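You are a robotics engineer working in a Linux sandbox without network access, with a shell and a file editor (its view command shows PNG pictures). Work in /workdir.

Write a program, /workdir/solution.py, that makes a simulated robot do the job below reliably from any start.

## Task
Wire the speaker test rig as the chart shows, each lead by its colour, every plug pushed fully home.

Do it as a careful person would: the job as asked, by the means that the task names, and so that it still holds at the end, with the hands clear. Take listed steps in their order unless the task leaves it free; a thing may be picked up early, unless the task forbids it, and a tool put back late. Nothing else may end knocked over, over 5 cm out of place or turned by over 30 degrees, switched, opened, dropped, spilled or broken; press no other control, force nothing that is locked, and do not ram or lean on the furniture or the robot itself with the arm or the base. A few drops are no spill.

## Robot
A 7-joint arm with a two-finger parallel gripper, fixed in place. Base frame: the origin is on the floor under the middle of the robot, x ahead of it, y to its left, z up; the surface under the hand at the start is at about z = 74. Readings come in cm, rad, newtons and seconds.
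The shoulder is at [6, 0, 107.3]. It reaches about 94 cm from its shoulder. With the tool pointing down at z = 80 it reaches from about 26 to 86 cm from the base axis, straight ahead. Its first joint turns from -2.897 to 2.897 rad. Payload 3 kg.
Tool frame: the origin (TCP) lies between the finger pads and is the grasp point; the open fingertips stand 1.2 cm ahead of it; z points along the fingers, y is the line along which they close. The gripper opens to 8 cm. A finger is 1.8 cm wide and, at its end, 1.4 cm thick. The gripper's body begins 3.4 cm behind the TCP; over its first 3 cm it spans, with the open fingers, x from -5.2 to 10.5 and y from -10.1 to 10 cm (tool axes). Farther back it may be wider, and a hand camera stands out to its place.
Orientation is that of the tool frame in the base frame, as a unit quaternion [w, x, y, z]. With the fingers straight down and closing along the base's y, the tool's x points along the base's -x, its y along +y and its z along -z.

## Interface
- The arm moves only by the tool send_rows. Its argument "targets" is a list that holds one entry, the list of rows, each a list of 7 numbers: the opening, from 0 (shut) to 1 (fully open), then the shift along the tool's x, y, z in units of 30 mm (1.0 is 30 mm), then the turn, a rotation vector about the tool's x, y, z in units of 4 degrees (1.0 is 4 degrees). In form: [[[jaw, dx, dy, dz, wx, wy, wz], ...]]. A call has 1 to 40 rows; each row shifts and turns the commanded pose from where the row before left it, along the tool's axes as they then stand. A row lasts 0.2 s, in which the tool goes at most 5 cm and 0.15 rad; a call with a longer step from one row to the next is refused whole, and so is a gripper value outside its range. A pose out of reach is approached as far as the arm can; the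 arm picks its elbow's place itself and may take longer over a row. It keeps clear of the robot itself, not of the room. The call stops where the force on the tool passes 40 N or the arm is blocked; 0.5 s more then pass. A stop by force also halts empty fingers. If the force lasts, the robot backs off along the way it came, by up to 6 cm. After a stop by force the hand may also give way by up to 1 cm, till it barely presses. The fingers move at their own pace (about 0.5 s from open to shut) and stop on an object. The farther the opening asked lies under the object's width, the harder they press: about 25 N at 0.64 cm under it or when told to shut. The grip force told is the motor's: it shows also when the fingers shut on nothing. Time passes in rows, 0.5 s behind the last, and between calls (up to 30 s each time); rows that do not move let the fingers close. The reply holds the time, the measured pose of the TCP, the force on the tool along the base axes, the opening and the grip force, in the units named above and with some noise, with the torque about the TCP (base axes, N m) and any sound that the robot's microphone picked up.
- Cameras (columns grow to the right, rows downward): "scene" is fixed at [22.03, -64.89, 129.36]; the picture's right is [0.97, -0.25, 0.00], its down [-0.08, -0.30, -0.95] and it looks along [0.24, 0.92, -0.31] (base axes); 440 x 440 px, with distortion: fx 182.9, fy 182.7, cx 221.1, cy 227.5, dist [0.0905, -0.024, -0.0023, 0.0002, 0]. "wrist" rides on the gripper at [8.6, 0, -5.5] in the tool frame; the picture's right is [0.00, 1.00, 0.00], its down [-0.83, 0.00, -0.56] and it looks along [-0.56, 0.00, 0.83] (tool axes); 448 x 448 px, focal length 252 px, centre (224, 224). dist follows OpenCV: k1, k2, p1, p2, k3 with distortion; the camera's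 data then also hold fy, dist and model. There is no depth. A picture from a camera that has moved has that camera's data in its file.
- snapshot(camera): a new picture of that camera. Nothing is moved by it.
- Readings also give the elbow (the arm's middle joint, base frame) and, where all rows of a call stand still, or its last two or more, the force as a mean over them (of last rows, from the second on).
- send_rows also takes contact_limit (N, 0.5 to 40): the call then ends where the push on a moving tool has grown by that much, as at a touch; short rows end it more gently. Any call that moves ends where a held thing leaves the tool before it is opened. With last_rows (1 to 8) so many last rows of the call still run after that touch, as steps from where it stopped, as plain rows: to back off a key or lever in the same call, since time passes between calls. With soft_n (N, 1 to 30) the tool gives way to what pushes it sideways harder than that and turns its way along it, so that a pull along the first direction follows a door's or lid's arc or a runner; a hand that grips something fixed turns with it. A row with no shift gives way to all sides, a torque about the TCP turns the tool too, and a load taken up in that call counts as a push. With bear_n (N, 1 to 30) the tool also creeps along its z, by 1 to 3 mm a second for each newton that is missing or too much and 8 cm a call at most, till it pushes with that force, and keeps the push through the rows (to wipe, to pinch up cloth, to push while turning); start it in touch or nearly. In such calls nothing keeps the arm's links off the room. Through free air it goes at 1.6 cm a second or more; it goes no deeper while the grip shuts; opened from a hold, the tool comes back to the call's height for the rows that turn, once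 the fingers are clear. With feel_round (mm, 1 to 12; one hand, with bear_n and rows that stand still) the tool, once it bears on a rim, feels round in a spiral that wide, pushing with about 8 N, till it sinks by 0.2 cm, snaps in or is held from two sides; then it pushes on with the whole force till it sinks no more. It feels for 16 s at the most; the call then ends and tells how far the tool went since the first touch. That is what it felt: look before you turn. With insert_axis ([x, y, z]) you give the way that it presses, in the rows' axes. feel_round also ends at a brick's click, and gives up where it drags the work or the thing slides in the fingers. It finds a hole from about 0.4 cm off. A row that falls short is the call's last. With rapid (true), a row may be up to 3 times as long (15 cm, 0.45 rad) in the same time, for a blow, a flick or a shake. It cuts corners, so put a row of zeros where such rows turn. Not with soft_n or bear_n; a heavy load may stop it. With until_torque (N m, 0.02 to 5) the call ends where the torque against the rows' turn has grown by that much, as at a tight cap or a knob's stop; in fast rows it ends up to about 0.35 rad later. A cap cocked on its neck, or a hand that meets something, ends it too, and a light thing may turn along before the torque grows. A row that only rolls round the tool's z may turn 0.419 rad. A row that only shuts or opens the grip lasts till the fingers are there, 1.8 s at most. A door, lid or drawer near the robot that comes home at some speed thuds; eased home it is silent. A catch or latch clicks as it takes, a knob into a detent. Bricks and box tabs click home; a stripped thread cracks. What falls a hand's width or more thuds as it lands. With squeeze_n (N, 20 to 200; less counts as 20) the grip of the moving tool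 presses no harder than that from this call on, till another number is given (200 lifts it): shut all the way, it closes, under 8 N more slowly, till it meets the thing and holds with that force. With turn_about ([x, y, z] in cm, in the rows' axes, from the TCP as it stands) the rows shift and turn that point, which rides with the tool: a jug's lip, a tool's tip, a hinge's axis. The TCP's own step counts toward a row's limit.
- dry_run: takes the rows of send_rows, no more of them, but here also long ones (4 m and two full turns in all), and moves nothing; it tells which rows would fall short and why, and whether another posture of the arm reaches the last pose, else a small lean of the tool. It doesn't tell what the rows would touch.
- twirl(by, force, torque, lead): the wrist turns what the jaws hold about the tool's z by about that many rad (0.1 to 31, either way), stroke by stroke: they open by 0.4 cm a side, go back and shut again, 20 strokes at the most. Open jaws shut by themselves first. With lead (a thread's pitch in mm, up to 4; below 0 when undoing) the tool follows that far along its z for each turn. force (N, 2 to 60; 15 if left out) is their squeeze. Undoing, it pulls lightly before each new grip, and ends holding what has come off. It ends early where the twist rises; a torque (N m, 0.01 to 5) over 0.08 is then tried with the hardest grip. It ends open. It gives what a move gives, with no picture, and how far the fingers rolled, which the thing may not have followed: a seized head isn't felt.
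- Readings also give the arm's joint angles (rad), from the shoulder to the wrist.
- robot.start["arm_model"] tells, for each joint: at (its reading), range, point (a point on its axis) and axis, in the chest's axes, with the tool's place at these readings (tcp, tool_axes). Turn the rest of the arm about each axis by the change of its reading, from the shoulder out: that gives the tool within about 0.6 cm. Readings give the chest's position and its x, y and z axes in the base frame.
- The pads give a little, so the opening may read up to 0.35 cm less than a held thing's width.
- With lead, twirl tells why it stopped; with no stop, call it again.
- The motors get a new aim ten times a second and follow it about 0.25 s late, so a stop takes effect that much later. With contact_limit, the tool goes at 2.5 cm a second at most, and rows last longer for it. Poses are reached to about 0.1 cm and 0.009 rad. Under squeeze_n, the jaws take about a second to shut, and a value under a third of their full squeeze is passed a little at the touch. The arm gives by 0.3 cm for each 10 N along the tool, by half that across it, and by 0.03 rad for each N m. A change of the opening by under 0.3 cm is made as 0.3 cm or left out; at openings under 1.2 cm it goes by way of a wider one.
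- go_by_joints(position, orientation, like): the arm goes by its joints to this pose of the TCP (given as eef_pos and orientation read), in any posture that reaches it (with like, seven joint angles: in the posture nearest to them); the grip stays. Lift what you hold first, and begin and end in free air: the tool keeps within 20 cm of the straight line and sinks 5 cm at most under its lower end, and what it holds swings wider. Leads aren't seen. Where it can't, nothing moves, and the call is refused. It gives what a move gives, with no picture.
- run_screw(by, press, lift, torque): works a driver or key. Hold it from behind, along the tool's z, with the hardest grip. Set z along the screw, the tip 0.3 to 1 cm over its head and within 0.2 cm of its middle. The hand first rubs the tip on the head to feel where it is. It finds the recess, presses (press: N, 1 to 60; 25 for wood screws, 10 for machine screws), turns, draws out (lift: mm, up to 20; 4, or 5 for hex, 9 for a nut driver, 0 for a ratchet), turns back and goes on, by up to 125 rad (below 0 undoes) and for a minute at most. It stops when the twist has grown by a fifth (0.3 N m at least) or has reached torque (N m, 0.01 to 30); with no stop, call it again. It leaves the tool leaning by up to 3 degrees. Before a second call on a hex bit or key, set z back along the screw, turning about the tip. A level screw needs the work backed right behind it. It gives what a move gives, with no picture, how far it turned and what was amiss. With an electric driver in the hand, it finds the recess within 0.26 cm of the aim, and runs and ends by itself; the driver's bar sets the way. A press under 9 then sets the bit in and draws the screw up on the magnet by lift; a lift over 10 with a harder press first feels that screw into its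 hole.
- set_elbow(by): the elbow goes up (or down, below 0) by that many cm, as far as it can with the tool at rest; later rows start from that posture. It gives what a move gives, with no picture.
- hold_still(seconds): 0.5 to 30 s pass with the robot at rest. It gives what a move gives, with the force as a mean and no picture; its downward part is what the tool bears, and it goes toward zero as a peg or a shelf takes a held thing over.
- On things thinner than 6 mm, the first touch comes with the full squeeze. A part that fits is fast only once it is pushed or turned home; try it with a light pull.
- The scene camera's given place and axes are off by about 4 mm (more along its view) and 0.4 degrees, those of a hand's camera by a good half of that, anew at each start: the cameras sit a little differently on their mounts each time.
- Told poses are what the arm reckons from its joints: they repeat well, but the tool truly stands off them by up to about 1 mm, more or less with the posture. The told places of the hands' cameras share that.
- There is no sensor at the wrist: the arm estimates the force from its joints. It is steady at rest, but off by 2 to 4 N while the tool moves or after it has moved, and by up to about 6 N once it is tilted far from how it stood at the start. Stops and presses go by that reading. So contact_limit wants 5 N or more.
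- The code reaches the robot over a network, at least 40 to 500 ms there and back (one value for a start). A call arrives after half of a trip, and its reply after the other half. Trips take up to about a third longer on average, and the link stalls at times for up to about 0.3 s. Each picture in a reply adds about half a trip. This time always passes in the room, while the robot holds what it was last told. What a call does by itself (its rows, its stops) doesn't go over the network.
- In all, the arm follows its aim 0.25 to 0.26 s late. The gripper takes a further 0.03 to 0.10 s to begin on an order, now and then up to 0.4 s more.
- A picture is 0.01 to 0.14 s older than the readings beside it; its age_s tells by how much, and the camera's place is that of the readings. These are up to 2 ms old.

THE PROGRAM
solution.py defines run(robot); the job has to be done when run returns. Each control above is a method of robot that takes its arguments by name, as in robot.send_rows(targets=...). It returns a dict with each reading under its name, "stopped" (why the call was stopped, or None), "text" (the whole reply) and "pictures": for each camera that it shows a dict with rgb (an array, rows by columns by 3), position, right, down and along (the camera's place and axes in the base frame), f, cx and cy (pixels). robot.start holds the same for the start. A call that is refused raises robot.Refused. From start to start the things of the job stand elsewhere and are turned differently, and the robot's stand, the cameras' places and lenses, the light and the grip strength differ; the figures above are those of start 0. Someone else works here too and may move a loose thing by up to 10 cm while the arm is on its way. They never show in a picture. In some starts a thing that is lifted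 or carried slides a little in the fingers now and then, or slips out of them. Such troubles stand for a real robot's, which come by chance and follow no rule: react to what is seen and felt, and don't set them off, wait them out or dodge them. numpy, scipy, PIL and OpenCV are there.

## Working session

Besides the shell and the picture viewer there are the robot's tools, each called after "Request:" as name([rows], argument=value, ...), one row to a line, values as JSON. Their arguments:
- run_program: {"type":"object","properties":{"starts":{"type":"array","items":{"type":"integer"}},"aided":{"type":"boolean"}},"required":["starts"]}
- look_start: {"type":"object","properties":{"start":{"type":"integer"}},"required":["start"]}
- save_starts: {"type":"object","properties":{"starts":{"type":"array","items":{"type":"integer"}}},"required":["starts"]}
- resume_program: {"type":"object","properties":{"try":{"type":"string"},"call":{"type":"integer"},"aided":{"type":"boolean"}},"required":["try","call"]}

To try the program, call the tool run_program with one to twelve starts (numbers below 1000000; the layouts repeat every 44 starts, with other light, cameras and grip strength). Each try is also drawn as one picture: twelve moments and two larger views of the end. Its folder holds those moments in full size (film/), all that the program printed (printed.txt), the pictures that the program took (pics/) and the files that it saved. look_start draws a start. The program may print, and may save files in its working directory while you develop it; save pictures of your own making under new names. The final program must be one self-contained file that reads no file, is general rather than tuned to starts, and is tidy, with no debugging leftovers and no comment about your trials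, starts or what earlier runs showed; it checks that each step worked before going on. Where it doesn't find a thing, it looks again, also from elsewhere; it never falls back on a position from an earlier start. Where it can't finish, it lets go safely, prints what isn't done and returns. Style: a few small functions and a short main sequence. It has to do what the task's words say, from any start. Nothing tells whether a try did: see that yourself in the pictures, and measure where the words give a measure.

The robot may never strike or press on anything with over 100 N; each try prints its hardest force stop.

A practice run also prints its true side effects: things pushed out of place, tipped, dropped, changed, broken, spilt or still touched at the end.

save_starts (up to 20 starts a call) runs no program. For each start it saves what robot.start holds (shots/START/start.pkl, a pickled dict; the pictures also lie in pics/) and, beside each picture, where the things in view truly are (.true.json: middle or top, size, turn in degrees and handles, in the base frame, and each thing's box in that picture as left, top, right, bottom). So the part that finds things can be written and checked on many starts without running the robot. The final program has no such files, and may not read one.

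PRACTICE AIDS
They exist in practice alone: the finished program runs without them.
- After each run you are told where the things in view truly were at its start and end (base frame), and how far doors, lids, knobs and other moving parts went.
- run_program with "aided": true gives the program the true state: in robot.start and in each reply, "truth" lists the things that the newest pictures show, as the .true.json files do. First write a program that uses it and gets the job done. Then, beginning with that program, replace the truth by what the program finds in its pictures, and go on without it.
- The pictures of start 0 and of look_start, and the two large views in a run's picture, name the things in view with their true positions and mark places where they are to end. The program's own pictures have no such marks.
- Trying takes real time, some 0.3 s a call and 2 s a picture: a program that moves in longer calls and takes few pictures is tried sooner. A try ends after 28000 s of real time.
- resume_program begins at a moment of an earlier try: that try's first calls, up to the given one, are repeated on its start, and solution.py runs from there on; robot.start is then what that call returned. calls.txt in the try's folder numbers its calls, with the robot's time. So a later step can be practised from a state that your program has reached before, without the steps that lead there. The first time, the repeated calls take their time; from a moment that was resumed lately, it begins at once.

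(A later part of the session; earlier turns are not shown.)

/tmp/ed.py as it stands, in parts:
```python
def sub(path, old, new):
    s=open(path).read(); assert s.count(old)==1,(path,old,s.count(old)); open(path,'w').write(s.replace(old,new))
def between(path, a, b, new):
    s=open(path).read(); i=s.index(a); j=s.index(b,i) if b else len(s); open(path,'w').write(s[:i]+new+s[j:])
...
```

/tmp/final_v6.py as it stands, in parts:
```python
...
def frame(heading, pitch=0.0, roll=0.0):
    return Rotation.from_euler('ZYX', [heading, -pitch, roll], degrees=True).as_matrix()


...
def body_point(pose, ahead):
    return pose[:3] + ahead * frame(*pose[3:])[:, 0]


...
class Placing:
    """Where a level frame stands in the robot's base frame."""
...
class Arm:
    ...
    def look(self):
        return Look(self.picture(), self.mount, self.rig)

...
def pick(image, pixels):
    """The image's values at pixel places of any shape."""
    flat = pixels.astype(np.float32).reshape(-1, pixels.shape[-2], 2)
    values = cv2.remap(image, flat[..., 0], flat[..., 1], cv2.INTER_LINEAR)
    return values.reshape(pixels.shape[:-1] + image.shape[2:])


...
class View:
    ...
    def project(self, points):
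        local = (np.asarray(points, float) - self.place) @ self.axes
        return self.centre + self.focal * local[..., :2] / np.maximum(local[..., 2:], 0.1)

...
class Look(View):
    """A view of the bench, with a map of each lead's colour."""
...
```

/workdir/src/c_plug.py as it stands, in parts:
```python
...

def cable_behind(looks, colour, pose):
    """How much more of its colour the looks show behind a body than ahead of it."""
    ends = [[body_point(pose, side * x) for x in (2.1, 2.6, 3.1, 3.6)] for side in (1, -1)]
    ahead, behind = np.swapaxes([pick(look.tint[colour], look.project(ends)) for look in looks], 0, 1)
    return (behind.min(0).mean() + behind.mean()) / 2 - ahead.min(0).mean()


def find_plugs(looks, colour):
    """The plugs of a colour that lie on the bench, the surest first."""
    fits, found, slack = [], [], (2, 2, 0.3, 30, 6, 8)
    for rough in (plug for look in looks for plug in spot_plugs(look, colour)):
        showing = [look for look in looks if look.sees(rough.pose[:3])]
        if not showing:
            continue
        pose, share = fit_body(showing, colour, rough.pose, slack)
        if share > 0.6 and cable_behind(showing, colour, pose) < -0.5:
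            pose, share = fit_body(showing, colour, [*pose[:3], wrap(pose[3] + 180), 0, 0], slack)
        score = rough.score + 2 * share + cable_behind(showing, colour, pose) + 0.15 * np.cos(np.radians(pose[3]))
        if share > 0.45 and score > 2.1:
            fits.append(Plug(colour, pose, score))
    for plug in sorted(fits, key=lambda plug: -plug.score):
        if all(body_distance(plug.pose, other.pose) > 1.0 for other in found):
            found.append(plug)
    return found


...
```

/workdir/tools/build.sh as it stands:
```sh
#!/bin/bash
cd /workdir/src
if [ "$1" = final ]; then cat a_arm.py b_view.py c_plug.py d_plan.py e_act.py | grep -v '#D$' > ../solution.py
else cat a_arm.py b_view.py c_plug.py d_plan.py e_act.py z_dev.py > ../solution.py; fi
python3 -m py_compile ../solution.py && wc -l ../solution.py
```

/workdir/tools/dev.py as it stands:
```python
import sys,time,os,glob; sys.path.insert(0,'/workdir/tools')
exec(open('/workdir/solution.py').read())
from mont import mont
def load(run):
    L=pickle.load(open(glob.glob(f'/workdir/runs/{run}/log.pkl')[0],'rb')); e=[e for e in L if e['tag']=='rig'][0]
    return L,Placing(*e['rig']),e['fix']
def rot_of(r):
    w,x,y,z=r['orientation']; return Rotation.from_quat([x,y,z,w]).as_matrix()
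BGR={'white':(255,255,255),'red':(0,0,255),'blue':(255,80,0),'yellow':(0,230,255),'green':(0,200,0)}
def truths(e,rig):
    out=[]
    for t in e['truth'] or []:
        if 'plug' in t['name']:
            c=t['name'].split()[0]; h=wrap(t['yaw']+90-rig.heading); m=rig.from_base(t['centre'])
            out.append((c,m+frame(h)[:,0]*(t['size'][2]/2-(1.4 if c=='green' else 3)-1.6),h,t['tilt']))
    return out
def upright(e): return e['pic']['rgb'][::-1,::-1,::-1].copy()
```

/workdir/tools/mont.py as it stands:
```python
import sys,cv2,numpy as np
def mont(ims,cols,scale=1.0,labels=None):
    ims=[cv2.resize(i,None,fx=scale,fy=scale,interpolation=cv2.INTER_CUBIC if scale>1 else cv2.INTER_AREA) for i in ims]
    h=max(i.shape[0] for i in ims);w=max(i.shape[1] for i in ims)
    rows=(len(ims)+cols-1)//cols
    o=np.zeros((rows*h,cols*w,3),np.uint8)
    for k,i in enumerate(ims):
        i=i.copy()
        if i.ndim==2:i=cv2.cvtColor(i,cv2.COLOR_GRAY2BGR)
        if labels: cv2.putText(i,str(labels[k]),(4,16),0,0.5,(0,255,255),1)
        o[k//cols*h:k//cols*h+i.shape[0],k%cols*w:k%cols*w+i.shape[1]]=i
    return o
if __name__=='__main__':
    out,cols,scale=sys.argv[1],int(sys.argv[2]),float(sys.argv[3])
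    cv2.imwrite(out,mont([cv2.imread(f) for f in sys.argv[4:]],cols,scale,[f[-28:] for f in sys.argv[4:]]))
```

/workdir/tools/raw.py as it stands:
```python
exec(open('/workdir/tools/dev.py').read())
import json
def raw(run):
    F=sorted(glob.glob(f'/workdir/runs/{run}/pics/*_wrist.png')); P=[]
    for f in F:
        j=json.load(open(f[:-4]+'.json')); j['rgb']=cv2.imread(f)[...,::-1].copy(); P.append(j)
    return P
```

```bash
cd /workdir && python3 - <<'E'
exec(open('tools/ed.py').read())
between(C,"def cable_behind(looks, colour, pose):","def find_plugs(looks, colour):",'''def cable_behind(looks, colour, pose):
    """How much more of its colour shows behind a body than ahead of it: close by, and beyond a pin's length."""
    def shown(points):
        return np.array([pick(look.tint[colour], look.project(points)) for look in looks])

    fan = np.array([np.outer((2.8, 3.4, 4, 4.6), frame(pose[3] + turn)[:, 0]) for turn in range(-45, 46, 3)])
    ahead, behind = (shown([body_point(pose, side * x) for x in (2.1, 2.6, 3.1, 3.6)]) for side in (1, -1))
    far_ahead, far_behind = (shown(body_point(pose, side * 2.6) + side * fan).mean(2).max(1) for side in (1, -1))
    return ((behind.min(0).mean() + behind.mean()) / 2 - ahead.min(0).mean() + np.mean(far_behind - far_ahead)) / 2


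''')
sub(C,"cable_behind(showing, colour, pose) < -0.5:","cable_behind(showing, colour, pose) < -0.3:")
E
sed -n '/^def cable_behind/,/^def stacked/p' src/c_plug.py; bash tools/build.sh; cat tools/cmp.py; cp /tmp/final_v6.py /tmp/old_solution.py; python3 - <<'E'
exec(open('/workdir/tools/raw.py').read())
print=real_print
P=raw('040_start8801'); o,h,fix=pickle.load(open('/tmp/rig8801.pkl','rb')); rig=Placing(*o[:2],h)
looks=[Look(P[j],fix,rig) for j in (44,45)]
for p in find_plugs(looks,'white'): print(p.pose.round(1),round(p.score,2),round(cable_behind(looks,'white',p.pose),2))
E
```

```text
def cable_behind(looks, colour, pose):
    """How much more of its colour shows behind a body than ahead of it: close by, and beyond a pin's length."""
    def shown(points):
        return np.array([pick(look.tint[colour], look.project(points)) for look in looks])

    fan = np.array([np.outer((2.8, 3.4, 4, 4.6), frame(pose[3] + turn)[:, 0]) for turn in range(-45, 46, 3)])
    ahead, behind = (shown([body_point(pose, side * x) for x in (2.1, 2.6, 3.1, 3.6)]) for side in (1, -1))
    far_ahead, far_behind = (shown(body_point(pose, side * 2.6) + side * fan).mean(2).max(1) for side in (1, -1))
    return ((behind.min(0).mean() + behind.mean()) / 2 - ahead.min(0).mean() + np.mean(far_behind - far_ahead)) / 2


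def find_plugs(looks, colour):
    """The plugs of a colour that lie on the bench, the surest first."""
    fits, found, slack = [], [], (2, 2, 0.3, 30, 6, 8)
    for rough in (plug for look in looks for plug in spot_plugs(look, colour)):
        showing = [look for look in looks if look.sees(rough.pose[:3])]
        if not showing:
            continue
        pose, share = fit_body(showing, colour, rough.pose, slack)
        if share > 0.6 and cable_behind(showing, colour, pose) < -0.3:
            pose, share = fit_body(showing, colour, [*pose[:3], wrap(pose[3] + 180), 0, 0], slack)
        score = rough.score + 2 * share + cable_behind(showing, colour, pose) + 0.15 * np.cos(np.radians(pose[3]))
        if share > 0.45 and score > 2.1:
            fits.append(Plug(colour, pose, score))
    for plug in sorted(fits, key=lambda plug: -plug.score):
        if all(body_distance(plug.pose, other.pose) > 1.0 for other in found):
            found.append(plug)
    return found


def stacked_leads(look, plugs):
1266 ../solution.py
import sys,time
exec(open('/workdir/tools/dev.py').read())
print=real_print
old={}; exec(open('/tmp/old_solution.py').read(),old)
for run in sys.argv[1:]:
    L,rig,fix=load(run); n=0; t0=t1=0
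    for k,e in enumerate(L):
        if e['tag']!='plan': continue
        looks=[Look(L[j]['pic'],fix,rig) for j in (k-2,k-1)]
        for c in HUE:
            t=time.time(); a=old['find_plugs'](looks,c); t0+=time.time()-t; t=time.time(); b=find_plugs(looks,c); t1+=time.time()-t; n+=len(a)
            same=lambda p,q: distance(p.pose[:2],q.pose[:2])<0.4 and abs(wrap(p.pose[3]-q.pose[3]))<10
            lost=[p for p in a if not any(same(p,q) for q in b)]; new=[p for p in b if not any(same(p,q) for q in a)]
            f=lambda P:[(p.pose[[0,1,3]].round(0).tolist(),round(float(p.score),1)) for p in P]
            if lost or new: print(run,k,c,'lost',f(lost),'new',f(new),'of',len(b))
    print(run,n,round(t0),round(t1))
[-14.9 -33.6  74.7 -64.2  -0.2   5.4] 3.67 0.41
```

```bash
cd /workdir && (python3 tools/cmp.py 039_start190 039_start234 039_start213 039_start214 039_start229 039_start240 039_start252 039_start253 036_start82 > /tmp/c1.txt & python3 tools/cmp.py 039_start261 039_start251 039_start235 037_start121 037_start152 036_start102 036_start108 036_start125 032_start130 > /tmp/c2.txt; wait); cat /tmp/c1.txt /tmp/c2.txt | cut -c1-170
```

```text
039_start190 49 3 4
039_start234 46 3 3
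039_start213 41 3 3
039_start214 41 3 3
039_start229 44 3 3
039_start240 43 3 3
039_start252 37 3 3
039_start253 41 3 3
036_start82 78 7 7
039_start261 45 3 3
039_start251 49 3 3
039_start235 40 3 3
037_start121 35 white lost [([-11.0, -18.0, -129.0], 2.7)] new [] of 0
037_start121 44 3 3
037_start152 45 3 3
036_start102 47 3 3
036_start108 49 3 4
036_start125 52 3 4
032_start130 41 3 3
```

```bash
cd /workdir && bash tools/build.sh final && awk 'length>120' solution.py | wc -l && cp solution.py /tmp/final_v7.py && rm -rf src_v7 && cp -r src src_v7
```

```text
1203 ../solution.py
0
```

Request:
run_program(starts=[8801,66013,70416,74818,79219,83621,88022,92423,96824,101225,105626,110027])

```text
start 8801: the program ran to its end; ended at 1123 s after 605 calls; force stops 0; side effects: none; picture: runs/041_start8801/film.png
truly, at the start (base frame, cm): white lead middle [44.7, 14.7, 74.3]; white plug middle [51.9, 25.4, 74.7], turned -50.0 degrees; white plug middle [56.4, 20.0, 74.7], turned -50.0 degrees; red lead middle [40.4, 24.8, 74.3]; red plug middle [41.6, 37.6, 74.7], turned -21.0 degrees; red plug middle [48.1, 35.1, 74.7], turned -21.0 degrees; blue lead middle [58.6, 3.7, 74.3]; blue plug middle [66.6, 13.7, 74.7], turned -54.0 degrees; blue plug middle [70.7, 8.0, 74.7], turned -54.0 degrees; yellow lead middle [49.1, 12.1, 74.4]; yellow plug middle [55.3, 23.5, 74.7], turned -45.0 degrees; yellow plug middle [60.2, 18.5, 74.7], turned -45.0 degrees; green lead middle [76.8, -7.7, 74.3]; green plug middle [75.3, 4.3, 74.7], turned -10.0 degrees; green plug middle [82.2, 3.1, 74.7], turned -10.0 degrees
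truly, at the end (base frame, cm): white lead middle [36.5, 36.7, 76.3]; red lead middle [40.4, 32.2, 76.3]; blue lead middle [54.6, 18.0, 76.4]; blue plug middle [68.0, 21.3, 78.5], turned -45.0 degrees; yellow lead middle [56.5, 18.9, 76.7]; yellow plug middle [71.5, 17.8, 78.5], turned -45.0 degrees; green lead middle [72.8, -0.4, 76.4]; green plug middle [76.6, 11.6, 78.5], turned -45.0 degrees; green plug middle [84.8, 3.4, 78.5], turned -45.0 degrees; purple cloth middle [96.5, -15.2, 75.4], its own corners [[84.6, -19.9, 75.2], [94.0, -26.0, 74.1], [107.1, -18.5, 74.1], [95.0, -1.1, 74.1]], 34% lying open
truly, parts that move: door lever turns from 0 (shut) to 40 (open) degrees: -0 at the start, -0 to -0 on the way, -0 at the end
All ten plugs are home.

start 66013: the program ran to its end; ended at 706 s after 435 calls; force stops 0; side effects: none; picture: runs/041_start66013/film.png
truly, at the start (base frame, cm): white lead middle [46.4, 0.0, 74.3]; white plug middle [58.5, -4.4, 74.7], turned -126.0 degrees; white plug middle [54.4, -10.1, 74.7], turned -126.0 degrees; red lead middle [31.8, -3.3, 74.1]; red plug middle [43.8, 1.3, 74.7], turned -85.0 degrees; red plug middle [44.4, -5.7, 74.7], turned -85.0 degrees; blue lead middle [42.2, -33.5, 74.3]; blue plug middle [54.6, -29.9, 74.7], turned -90.0 degrees; blue plug middle [54.6, -36.9, 74.7], turned -90.0 degrees; yellow lead middle [39.3, -14.8, 74.3]; yellow plug middle [52.0, -17.0, 74.7], turned -116.0 degrees; yellow plug middle [48.9, -23.3, 74.7], turned -116.0 degrees; green lead middle [40.7, -43.1, 74.3]; green plug middle [52.8, -43.4, 74.7], turned -108.0 degrees; green plug middle [50.6, -50.1, 74.7], turned -108.0 degrees
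truly, at the end (base frame, cm): white lead middle [51.4, 4.2, 76.3]; white plug middle [63.2, 11.0, 78.5], turned -90.0 degrees; white plug middle [63.2, -3.0, 78.5], turned -90.0 degrees; red lead middle [51.3, -0.1, 76.5]; red plug middle [63.2, 6.0, 78.5], turned -90.0 degrees; red plug middle [63.2, -7.5, 78.5], turned -90.0 degrees; blue lead middle [51.5, -22.7, 76.5]; blue plug middle [63.2, -14.5, 78.5], turned -90.0 degrees; yellow lead middle [51.5, -24.9, 76.3]; yellow plug middle [63.2, -19.0, 78.5], turned -90.0 degrees
All ten plugs are home.

start 70416: the program ran to its end; ended at 886 s after 586 calls; force stops 0; side effects: none; picture: runs/041_start70416/film.png
truly, at the start (base frame, cm): white lead middle [36.0, 30.1, 74.3]; white plug middle [47.4, 36.1, 74.7], turned -78.0 degrees; white plug middle [48.8, 29.2, 74.7], turned -78.0 degrees; red lead middle [22.4, 29.1, 74.3]; red plug middle [33.4, 35.7, 74.7], turned -75.0 degrees; red plug middle [35.3, 29.0, 74.7], turned -75.0 degrees; blue lead middle [54.1, 2.2, 74.4]; blue plug middle [65.1, 9.8, 74.7], turned -70.0 degrees; blue plug middle [66.4, 2.9, 74.7], turned -68.0 degrees; yellow lead middle [47.2, 5.8, 74.4]; yellow plug middle [49.3, 19.1, 74.7], turned -21.0 degrees; yellow plug middle [55.3, 15.2, 74.7], turned -24.0 degrees; green lead middle [71.5, -11.7, 74.3]; green plug middle [73.4, 0.2, 74.7], turned -26.0 degrees; green plug middle [79.7, -2.8, 74.7], turned -26.0 degrees
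truly, at the end (base frame, cm): white lead middle [36.9, 35.7, 76.4]; white plug middle [40.4, 48.9, 78.5], turned -45.0 degrees; white plug middle [50.3, 39.0, 78.5], turned -45.0 degrees; red lead middle [40.1, 32.5, 76.3]; red plug middle [44.0, 45.4, 78.5], turned -45.0 degrees; red plug middle [53.5, 35.8, 78.5], turned -45.0 degrees; blue lead middle [59.6, 18.5, 75.9]; blue plug middle [58.5, 30.9, 78.5], turned -45.0 degrees; blue plug middle [68.0, 21.3, 78.5], turned 135.0 degrees; yellow lead middle [57.7, 15.7, 75.8]; yellow plug middle [61.7, 27.7, 78.5], turned -45.0 degrees; yellow plug middle [71.6, 17.8, 78.5], turned -45.0 degrees; green lead middle [72.8, -0.4, 76.3]; green plug middle [76.7, 11.6, 78.5], turned -45.0 degrees; green plug middle [84.8, 3.4, 78.5], turned -45.0 degrees
All ten plugs are home.

start 74818: the program ran to its end; ended at 665 s after 417 calls; force stops 0; side effects: none; picture: runs/041_start74818/film.png
truly, at the start (base frame, cm): white lead middle [46.8, 29.9, 74.3]; white plug middle [50.2, 42.3, 74.7], turned -32.0 degrees; white plug middle [56.2, 38.6, 74.7], turned -32.0 degrees; red lead middle [38.2, 37.0, 74.3]; red plug middle [39.7, 49.8, 74.7], turned -22.0 degrees; red plug middle [46.2, 47.1, 74.7], turned -22.0 degrees; blue lead middle [57.3, 13.3, 74.3]; blue plug middle [66.4, 22.4, 74.7], turned -61.0 degrees; blue plug middle [69.8, 16.3, 74.7], turned -61.0 degrees; yellow lead middle [54.8, 22.9, 74.3]; yellow plug middle [59.5, 35.0, 74.7], turned -37.0 degrees; yellow plug middle [65.1, 30.8, 74.7], turned -37.0 degrees; green lead middle [67.8, -0.5, 74.3]; green plug middle [72.0, 10.9, 74.7], turned -37.0 degrees; green plug middle [77.5, 6.6, 74.7], turned -37.0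 degrees
truly, at the end (base frame, cm): white lead middle [41.5, 45.4, 76.4]; white plug middle [44.0, 59.5, 78.5], turned -45.0 degrees; white plug middle [53.9, 49.6, 78.5], turned -45.0 degrees; red lead middle [43.0, 44.0, 76.4]; red plug middle [47.5, 56.0, 78.5], turned -45.0 degrees; red plug middle [57.1, 46.4, 78.5], turned -45.0 degrees; blue lead middle [58.1, 28.6, 76.4]; yellow lead middle [61.7, 25.0, 76.3]; green lead middle [76.3, 10.2, 76.4]
truly, parts that move: door lever turns from 0 (shut) to 40 (open) degrees: -0 at the start, -0 to -0 on the way, -0 at the end
All ten plugs are home.

start 79219: the program ran to its end; ended at 705 s after 406 calls; force stops 0; side effects: none; picture: runs/041_start79219/film.png
truly, at the start (base frame, cm): white lead middle [38.7, 21.5, 74.3]; white plug middle [48.7, 29.6, 74.7], turned -67.0 degrees; white plug middle [51.4, 23.1, 74.7], turned -67.0 degrees; red lead middle [27.2, 30.6, 74.3]; red plug middle [36.2, 39.8, 74.7], turned -60.0 degrees; red plug middle [39.7, 33.8, 74.7], turned -60.0 degrees; blue lead middle [55.0, -1.8, 74.3]; blue plug middle [63.1, 8.3, 74.7], turned -54.0 degrees; blue plug middle [67.1, 2.6, 74.7], turned -54.0 degrees; yellow lead middle [52.8, 9.2, 74.3]; yellow plug middle [59.6, 20.2, 74.7], turned -47.0 degrees; yellow plug middle [64.3, 15.0, 74.7], turned -47.0 degrees; green lead middle [67.1, -6.0, 74.3]; green plug middle [78.1, -1.0, 74.7], turned -82.0 degrees; green plug middle [79.0, -7.9, 74.7], turned -82.0 degrees
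truly, at the end (base frame, cm): white lead middle [41.4, 31.3, 76.4]; white plug middle [44.0, 45.4, 78.5], turned -45.0 degrees; white plug middle [53.9, 35.5, 78.5], turned -45.0 degrees; red lead middle [43.0, 30.0, 76.3]; red plug middle [47.5, 41.9, 78.5], turned -45.0 degrees; red plug middle [57.1, 32.3, 78.5], turned -45.0 degrees; blue lead middle [58.1, 14.5, 76.4]; yellow lead middle [61.8, 10.9, 76.3]; green lead middle [76.3, -3.9, 76.3]; green plug middle [80.2, 8.1, 78.5], turned -45.0 degrees; green plug middle [88.3, -0.1, 78.5], turned -45.0 degrees
truly, parts that move: door lever turns from 0 (shut) to 40 (open) degrees: -0 at the start, -0 to -0 on the way, -0 at the end
All ten plugs are home.

start 83621: the program ran to its end; ended at 930 s after 565 calls; force stops 0; side effects: none; picture: runs/041_start83621/film.png
truly, at the start (base frame, cm): white lead middle [47.5, -7.0, 74.3]; white plug middle [60.2, -4.9, 74.7], turned -97.0 degrees; white plug middle [59.5, -11.9, 74.7], turned -97.0 degrees; red lead middle [47.4, 6.1, 74.3]; red plug middle [60.3, 7.1, 74.7], turned -101.0 degrees; red plug middle [58.9, 0.2, 74.7], turned -101.0 degrees; blue lead middle [36.0, -28.0, 74.4]; blue plug middle [48.5, -31.2, 74.7], turned -121.0 degrees; blue plug middle [44.9, -37.4, 74.7], turned -119.0 degrees; yellow lead middle [40.1, -24.6, 74.3]; yellow plug middle [50.9, -17.8, 74.7], turned -78.0 degrees; yellow plug middle [53.2, -24.4, 74.7], turned -74.0 degrees; green lead middle [42.0, -45.6, 74.3]; green plug middle [54.1, -44.8, 74.7], turned -103.0 degrees; green plug middle [52.5, -51.6, 74.7], turned -103.0 degrees
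truly, at the end (base frame, cm): white lead middle [51.4, 4.5, 76.5]; white plug middle [63.2, 11.0, 78.5], turned -90.0 degrees; white plug middle [63.2, -3.0, 78.5], turned -90.0 degrees; red lead middle [51.4, -0.2, 76.1]; red plug middle [63.2, 6.0, 78.5], turned -90.0 degrees; red plug middle [63.2, -7.5, 78.5], turned -90.0 degrees; blue lead middle [51.5, -20.2, 76.4]; blue plug middle [63.2, -28.0, 78.5], turned -90.0 degrees; yellow lead middle [51.4, -26.0, 76.3]; yellow plug middle [63.2, -19.0, 78.5], turned -90.0 degrees; yellow plug middle [63.2, -33.0, 78.5], turned -90.0 degrees; green lead middle [51.2, -46.7, 76.4]; green plug middle [62.4, -41.0, 78.5], turned -90.0 degrees; green plug middle [62.4, -52.5, 78.5], turned -90.0 degrees
truly, parts that move: door lever turns from 0 (shut) to 40 (open) degrees: -0 at the start, -0 to -0 on the way, -0 at the end
All ten plugs are home.

start 88022: the program ran to its end; ended at 824 s after 513 calls; force stops 0; side effects: none; picture: runs/041_start88022/film.png
truly, at the start (base frame, cm): white lead middle [28.6, 28.9, 74.3]; white plug middle [38.9, 36.6, 74.7], turned -69.0 degrees; white plug middle [41.4, 30.1, 74.7], turned -69.0 degrees; red lead middle [21.1, 44.1, 74.3]; red plug middle [27.4, 55.3, 74.7], turned -45.0 degrees; red plug middle [32.3, 50.3, 74.7], turned -45.0 degrees; blue lead middle [52.1, 7.9, 74.3]; blue plug middle [58.3, 19.2, 74.7], turned -45.0 degrees; blue plug middle [63.3, 14.2, 74.7], turned -45.0 degrees; yellow lead middle [45.7, 21.7, 74.3]; yellow plug middle [54.5, 31.0, 74.7], turned -59.0 degrees; yellow plug middle [58.1, 25.0, 74.7], turned -59.0 degrees; green lead middle [63.9, -5.0, 74.3]; green plug middle [68.3, 6.3, 74.7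], turned -38.0 degrees; green plug middle [73.8, 2.0, 74.7], turned -38.0 degrees
truly, at the end (base frame, cm): white lead middle [29.3, 43.5, 76.3]; white plug middle [33.4, 56.0, 78.5], turned -45.0 degrees; white plug middle [43.3, 46.1, 78.5], turned -45.0 degrees; red lead middle [33.1, 39.5, 76.2]; red plug middle [36.9, 52.5, 78.5], turned -45.0 degrees; red plug middle [46.4, 42.9, 78.5], turned -45.0 degrees; blue lead middle [47.6, 25.0, 76.4]; blue plug middle [60.9, 28.4, 78.5], turned -45.0 degrees; yellow lead middle [51.1, 21.6, 76.2]; yellow plug middle [54.6, 34.8, 78.5], turned -45.0 degrees; yellow plug middle [64.5, 24.9, 78.5], turned -45.0 degrees; green lead middle [65.7, 6.7, 76.3]; green plug middle [69.6, 18.7, 78.5], turned -45.0 degrees; green plug middle [77.7, 10.5, 78.5], turned -45.0 degrees
truly, parts that move: door lever turns from 0 (shut) to 40 (open) degrees: -0 at the start, -0 to -0 on the way, -0 at the end
All ten plugs are home.

start 92423: the program ran to its end; ended at 679 s after 426 calls; force stops 0; side effects: none; picture: runs/041_start92423/film.png
truly, at the start (base frame, cm): white lead middle [36.2, -13.5, 74.3]; white plug middle [48.7, -10.6, 74.7], turned -93.0 degrees; white plug middle [48.4, -17.6, 74.7], turned -93.0 degrees; red lead middle [40.2, -0.5, 74.3]; red plug middle [52.5, 3.3, 74.7], turned -89.0 degrees; red plug middle [52.7, -3.7, 74.7], turned -89.0 degrees; blue lead middle [38.6, -40.8, 74.4]; blue plug middle [51.5, -40.7, 74.7], turned -105.0 degrees; blue plug middle [49.6, -47.5, 74.7], turned -105.0 degrees; yellow lead middle [40.3, -35.3, 74.4]; yellow plug middle [50.5, -27.4, 74.7], turned -68.0 degrees; yellow plug middle [53.2, -33.9, 74.7], turned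 -68.0 degrees; green lead middle [33.4, -64.7, 74.3]; green plug middle [43.2, -57.6, 74.7], turned -71.0 degrees; green plug middle [45.5, -64.2, 74.7], turned -71.0 degrees
truly, at the end (base frame, cm): white lead middle [46.7, -7.6, 76.0]; white plug middle [58.2, 1.0, 78.5], turned -90.0 degrees; white plug middle [58.2, -13.0, 78.5], turned -90.0 degrees; red lead middle [46.5, -9.6, 76.4]; red plug middle [58.2, -4.0, 78.5], turned -90.0 degrees; red plug middle [58.2, -17.5, 78.5], turned -90.0 degrees; blue lead middle [46.4, -31.2, 76.3]; blue plug middle [58.2, -24.5, 78.5], turned -90.0 degrees; blue plug middle [58.2, -38.0, 78.5], turned -89.0 degrees; yellow lead middle [47.1, -34.0, 76.3]; yellow plug middle [58.2, -29.0, 78.5], turned -90.0 degrees; yellow plug middle [58.2, -43.0, 78.5], turned -90.0 degrees; green lead middle [46.2, -56.7, 76.3]; green plug middle [57.4, -51.0, 78.5], turned -90.0 degrees; green plug middle [57.4, -62.5, 78.5], turned -90.0 degrees
truly, parts that move: door lever turns from 0 (shut) to 40 (open) degrees: -0 at the start, -0 to -0 on the way, -0 at the end
All ten plugs are home.

start 96824: the program ran to its end; ended at 702 s after 434 calls; force stops 0; side effects: none; picture: runs/041_start96824/film.png
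truly, at the start (base frame, cm): white lead middle [37.7, -11.1, 74.4]; white plug middle [50.8, -9.2, 74.7], turned -95.0 degrees; white plug middle [49.2, -16.2, 74.7], turned -96.0 degrees; red lead middle [39.3, 9.0, 74.3]; red plug middle [51.9, 11.5, 74.7], turned -95.0 degrees; red plug middle [51.4, 4.5, 74.7], turned -95.0 degrees; blue lead middle [31.9, -34.3, 74.4]; blue plug middle [41.8, -26.1, 74.7], turned -67.0 degrees; blue plug middle [44.7, -32.5, 74.7], turned -66.0 degrees; yellow lead middle [38.3, -16.0, 74.3]; yellow plug middle [50.7, -12.5, 74.7], turned -90.0 degrees; yellow plug middle [50.7, -19.5, 74.7], turned -90.0 degrees; green lead middle [38.1, -38.7, 74.3]; green plug middle [50.1, -39.6, 74.7], turned -112.0 degrees; green plug middle [47.6, -46.2, 74.7], turned -112.0 degrees
truly, at the end (base frame, cm): white lead middle [46.4, 9.4, 76.4]; white plug middle [58.2, 16.0, 78.5], turned -90.0 degrees; white plug middle [58.2, 2.0, 78.5], turned -90.0 degrees; red lead middle [46.3, 4.3, 76.3]; red plug middle [58.2, 11.0, 78.5], turned -90.0 degrees; red plug middle [58.2, -2.5, 78.5], turned -90.0 degrees; blue lead middle [46.3, -15.8, 76.4]; blue plug middle [58.2, -23.0, 78.5], turned -90.0 degrees; yellow lead middle [46.3, -21.0, 76.3]; yellow plug middle [58.2, -14.0, 78.5], turned -90.0 degrees; yellow plug middle [58.2, -28.0, 78.5], turned -90.0 degrees; green lead middle [46.2, -41.7, 76.3]; green plug middle [57.4, -36.0, 78.5], turned -90.0 degrees; green plug middle [57.4, -47.5, 78.5], turned -90.0 degrees
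truly, parts that move: door lever turns from 0 (shut) to 40 (open) degrees: -0 at the start, -0 to -0 on the way, -0 at the end
All ten plugs are home.

start 101225: the program ran to its end; ended at 895 s after 531 calls; force stops 0; side effects: none; picture: runs/041_start101225/film.png
truly, at the start (base frame, cm): white lead middle [41.1, -0.6, 74.4]; white plug middle [52.4, -3.6, 74.7], turned -127.0 degrees; white plug middle [50.8, -10.4, 74.7], turned -121.0 degrees; red lead middle [42.8, 7.7, 74.4]; red plug middle [56.1, 9.0, 74.7], turned -97.0 degrees; red plug middle [53.9, 2.4, 74.7], turned -97.0 degrees; blue lead middle [40.2, -28.2, 74.3]; blue plug middle [52.8, -30.9, 74.7], turned -118.0 degrees; blue plug middle [49.5, -37.1, 74.7], turned -118.0 degrees; yellow lead middle [39.4, -16.7, 74.3]; yellow plug middle [52.3, -16.3, 74.7], turned -104.0 degrees; yellow plug middle [50.6, -23.1, 74.7], turned -104.0 degrees; green lead middle [45.0, -43.4, 74.3]; green plug middle [57.1, -43.6, 74.7], turned -108.0 degrees; green plug middle [55.0, -50.2, 74.7], turned -108.0 degrees
truly, at the end (base frame, cm): white lead middle [53.2, 5.8, 77.5]; red lead middle [53.5, 3.2, 76.5]; red plug middle [63.2, -7.5, 78.5], turned -90.0 degrees; blue lead middle [51.5, -20.4, 76.4]; blue plug middle [63.2, -14.5, 78.5], turned -90.0 degrees; blue plug middle [63.2, -28.0, 78.5], turned -90.0 degrees; yellow lead middle [51.4, -26.0, 76.3]; yellow plug middle [63.2, -19.0, 78.5], turned -90.0 degrees; yellow plug middle [63.2, -33.0, 78.5], turned -90.0 degrees; green lead middle [51.2, -46.7, 76.4]; green plug middle [62.4, -41.0, 78.5], turned -90.0 degrees; green plug middle [62.4, -52.5, 78.5], turned -89.0 degrees; purple cloth middle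 [57.5, -74.0, 75.4], its own corners [[45.8, -68.9, 75.2], [48.1, -79.8, 74.1], [62.6, -83.8, 74.1], [66.4, -62.9, 74.1]], 34% lying open
All ten plugs are home.

start 105626: the program ran to its end; ended at 718 s after 464 calls; force stops 0; side effects: none; picture: runs/041_start105626/film.png
truly, at the start (base frame, cm): white lead middle [39.5, -5.2, 74.3]; white plug middle [50.0, 2.2, 74.7], turned -70.0 degrees; white plug middle [52.4, -4.4, 74.7], turned -70.0 degrees; red lead middle [39.0, 13.4, 74.3]; red plug middle [51.1, 18.0, 74.7], turned -85.0 degrees; red plug middle [51.7, 11.0, 74.7], turned -85.0 degrees; blue lead middle [36.0, -23.0, 74.4]; blue plug middle [48.6, -24.6, 74.7], turned -110.0 degrees; blue plug middle [46.5, -30.2, 74.7], turned -111.0 degrees; yellow lead middle [34.2, -20.7, 74.5]; yellow plug middle [44.1, -12.3, 74.7], turned -62.0 degrees; yellow plug middle [46.7, -18.8, 74.7], turned -69.0 degrees; green lead middle [43.8, -40.4, 74.3]; green plug middle [55.7, -38.1, 74.7], turned -96.0 degrees; green plug middle [55.0, -45.1, 74.7], turned -96.0 degrees
truly, at the end (base frame, cm): white lead middle [46.5, 7.8, 76.2]; white plug middle [58.2, 16.0, 78.5], turned -90.0 degrees; white plug middle [58.2, 2.0, 78.5], turned -90.0 degrees; red lead middle [46.5, 5.6, 76.5]; red plug middle [58.2, 11.0, 78.5], turned -90.0 degrees; red plug middle [58.2, -2.5, 78.5], turned -90.0 degrees; blue lead middle [46.4, -15.7, 76.4]; yellow lead middle [46.3, -21.0, 76.3]
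truly, parts that move: door lever turns from 0 (shut) to 40 (open) degrees: -0 at the start, -0 to -0 on the way, -0 at the end
All ten plugs are home.

start 110027: the program ran to its end; ended at 780 s after 424 calls; force stops 0; side effects: none; picture: runs/041_start110027/film.png
truly, at the start (base frame, cm): white lead middle [45.8, 21.4, 74.4]; white plug middle [43.7, 34.2, 74.7], turned -5.0 degrees; white plug middle [50.6, 33.3, 74.7], turned -7.0 degrees; red lead middle [41.9, 31.4, 74.3]; red plug middle [42.1, 44.2, 74.7], turned -16.0 degrees; red plug middle [48.8, 42.3, 74.7], turned -17.0 degrees; blue lead middle [52.5, 8.6, 74.3]; blue plug middle [62.0, 17.2, 74.7], turned -64.0 degrees; blue plug middle [65.1, 10.9, 74.7], turned -64.0 degrees; yellow lead middle [45.9, 17.5, 74.5]; yellow plug middle [55.3, 27.4, 74.7], turned -56.0 degrees; yellow plug middle [57.5, 20.7, 74.7], turned -55.0 degrees; green lead middle [76.5, -7.3, 74.3]; green plug middle [76.3, 4.9, 74.7], turned -16.0 degrees; green plug middle [83.0, 2.9, 74.7], turned -16.0 degrees
truly, at the end (base frame, cm): white lead middle [36.8, 42.9, 76.4]; white plug middle [40.4, 56.0, 78.5], turned -45.0 degrees; white plug middle [50.3, 46.1, 78.5], turned -45.0 degrees; red lead middle [40.4, 39.3, 76.2]; red plug middle [44.0, 52.5, 78.5], turned -45.0 degrees; red plug middle [53.5, 42.9, 78.5], turned -45.0 degrees; blue lead middle [54.5, 25.2, 76.4]; blue plug middle [58.5, 38.0, 78.5], turned -45.0 degrees; blue plug middle [68.0, 28.4, 78.5], turned -45.0 degrees; yellow lead middle [58.1, 21.6, 76.3]; yellow plug middle [61.7, 34.8, 78.5], turned -45.0 degrees; yellow plug middle [71.6, 24.9, 78.5], turned -45.0 degrees; green lead middle [72.8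, 6.7, 76.3]; green plug middle [76.6, 18.7, 78.5], turned -45.0 degrees; green plug middle [84.8, 10.5, 78.5], turned -45.0 degrees
All ten plugs are home.
```

```bash
cd /workdir && cat > tools/last.py <<'E'
"""last.py RUN...: the last inspection's pictures of each run, one row a run"""
import sys,glob,cv2; sys.path.insert(0,'/workdir/tools')
from mont import mont
ims=[];lab=[]
for r in sys.argv[1:]:
    F=sorted(glob.glob(f'/workdir/runs/{r}/pics/*_wrist.png'))[-8:]
    import json,numpy as np
    F.sort(key=lambda f:-json.load(open(f[:-4]+'.json'))['position'][1])
    for i in (1,2,4,5,6): ims.append(cv2.imread(F[i])[::-1,::-1][40:400].copy()); lab.append(r[9:]+' '+F[i].split('/')[-1][:3])
cv2.imwrite('/workdir/v/a.png',mont(ims,5,0.8,lab))
E
python3 tools/last.py 041_start70416 041_start101225 041_start8801
```

```text
(no output)
```

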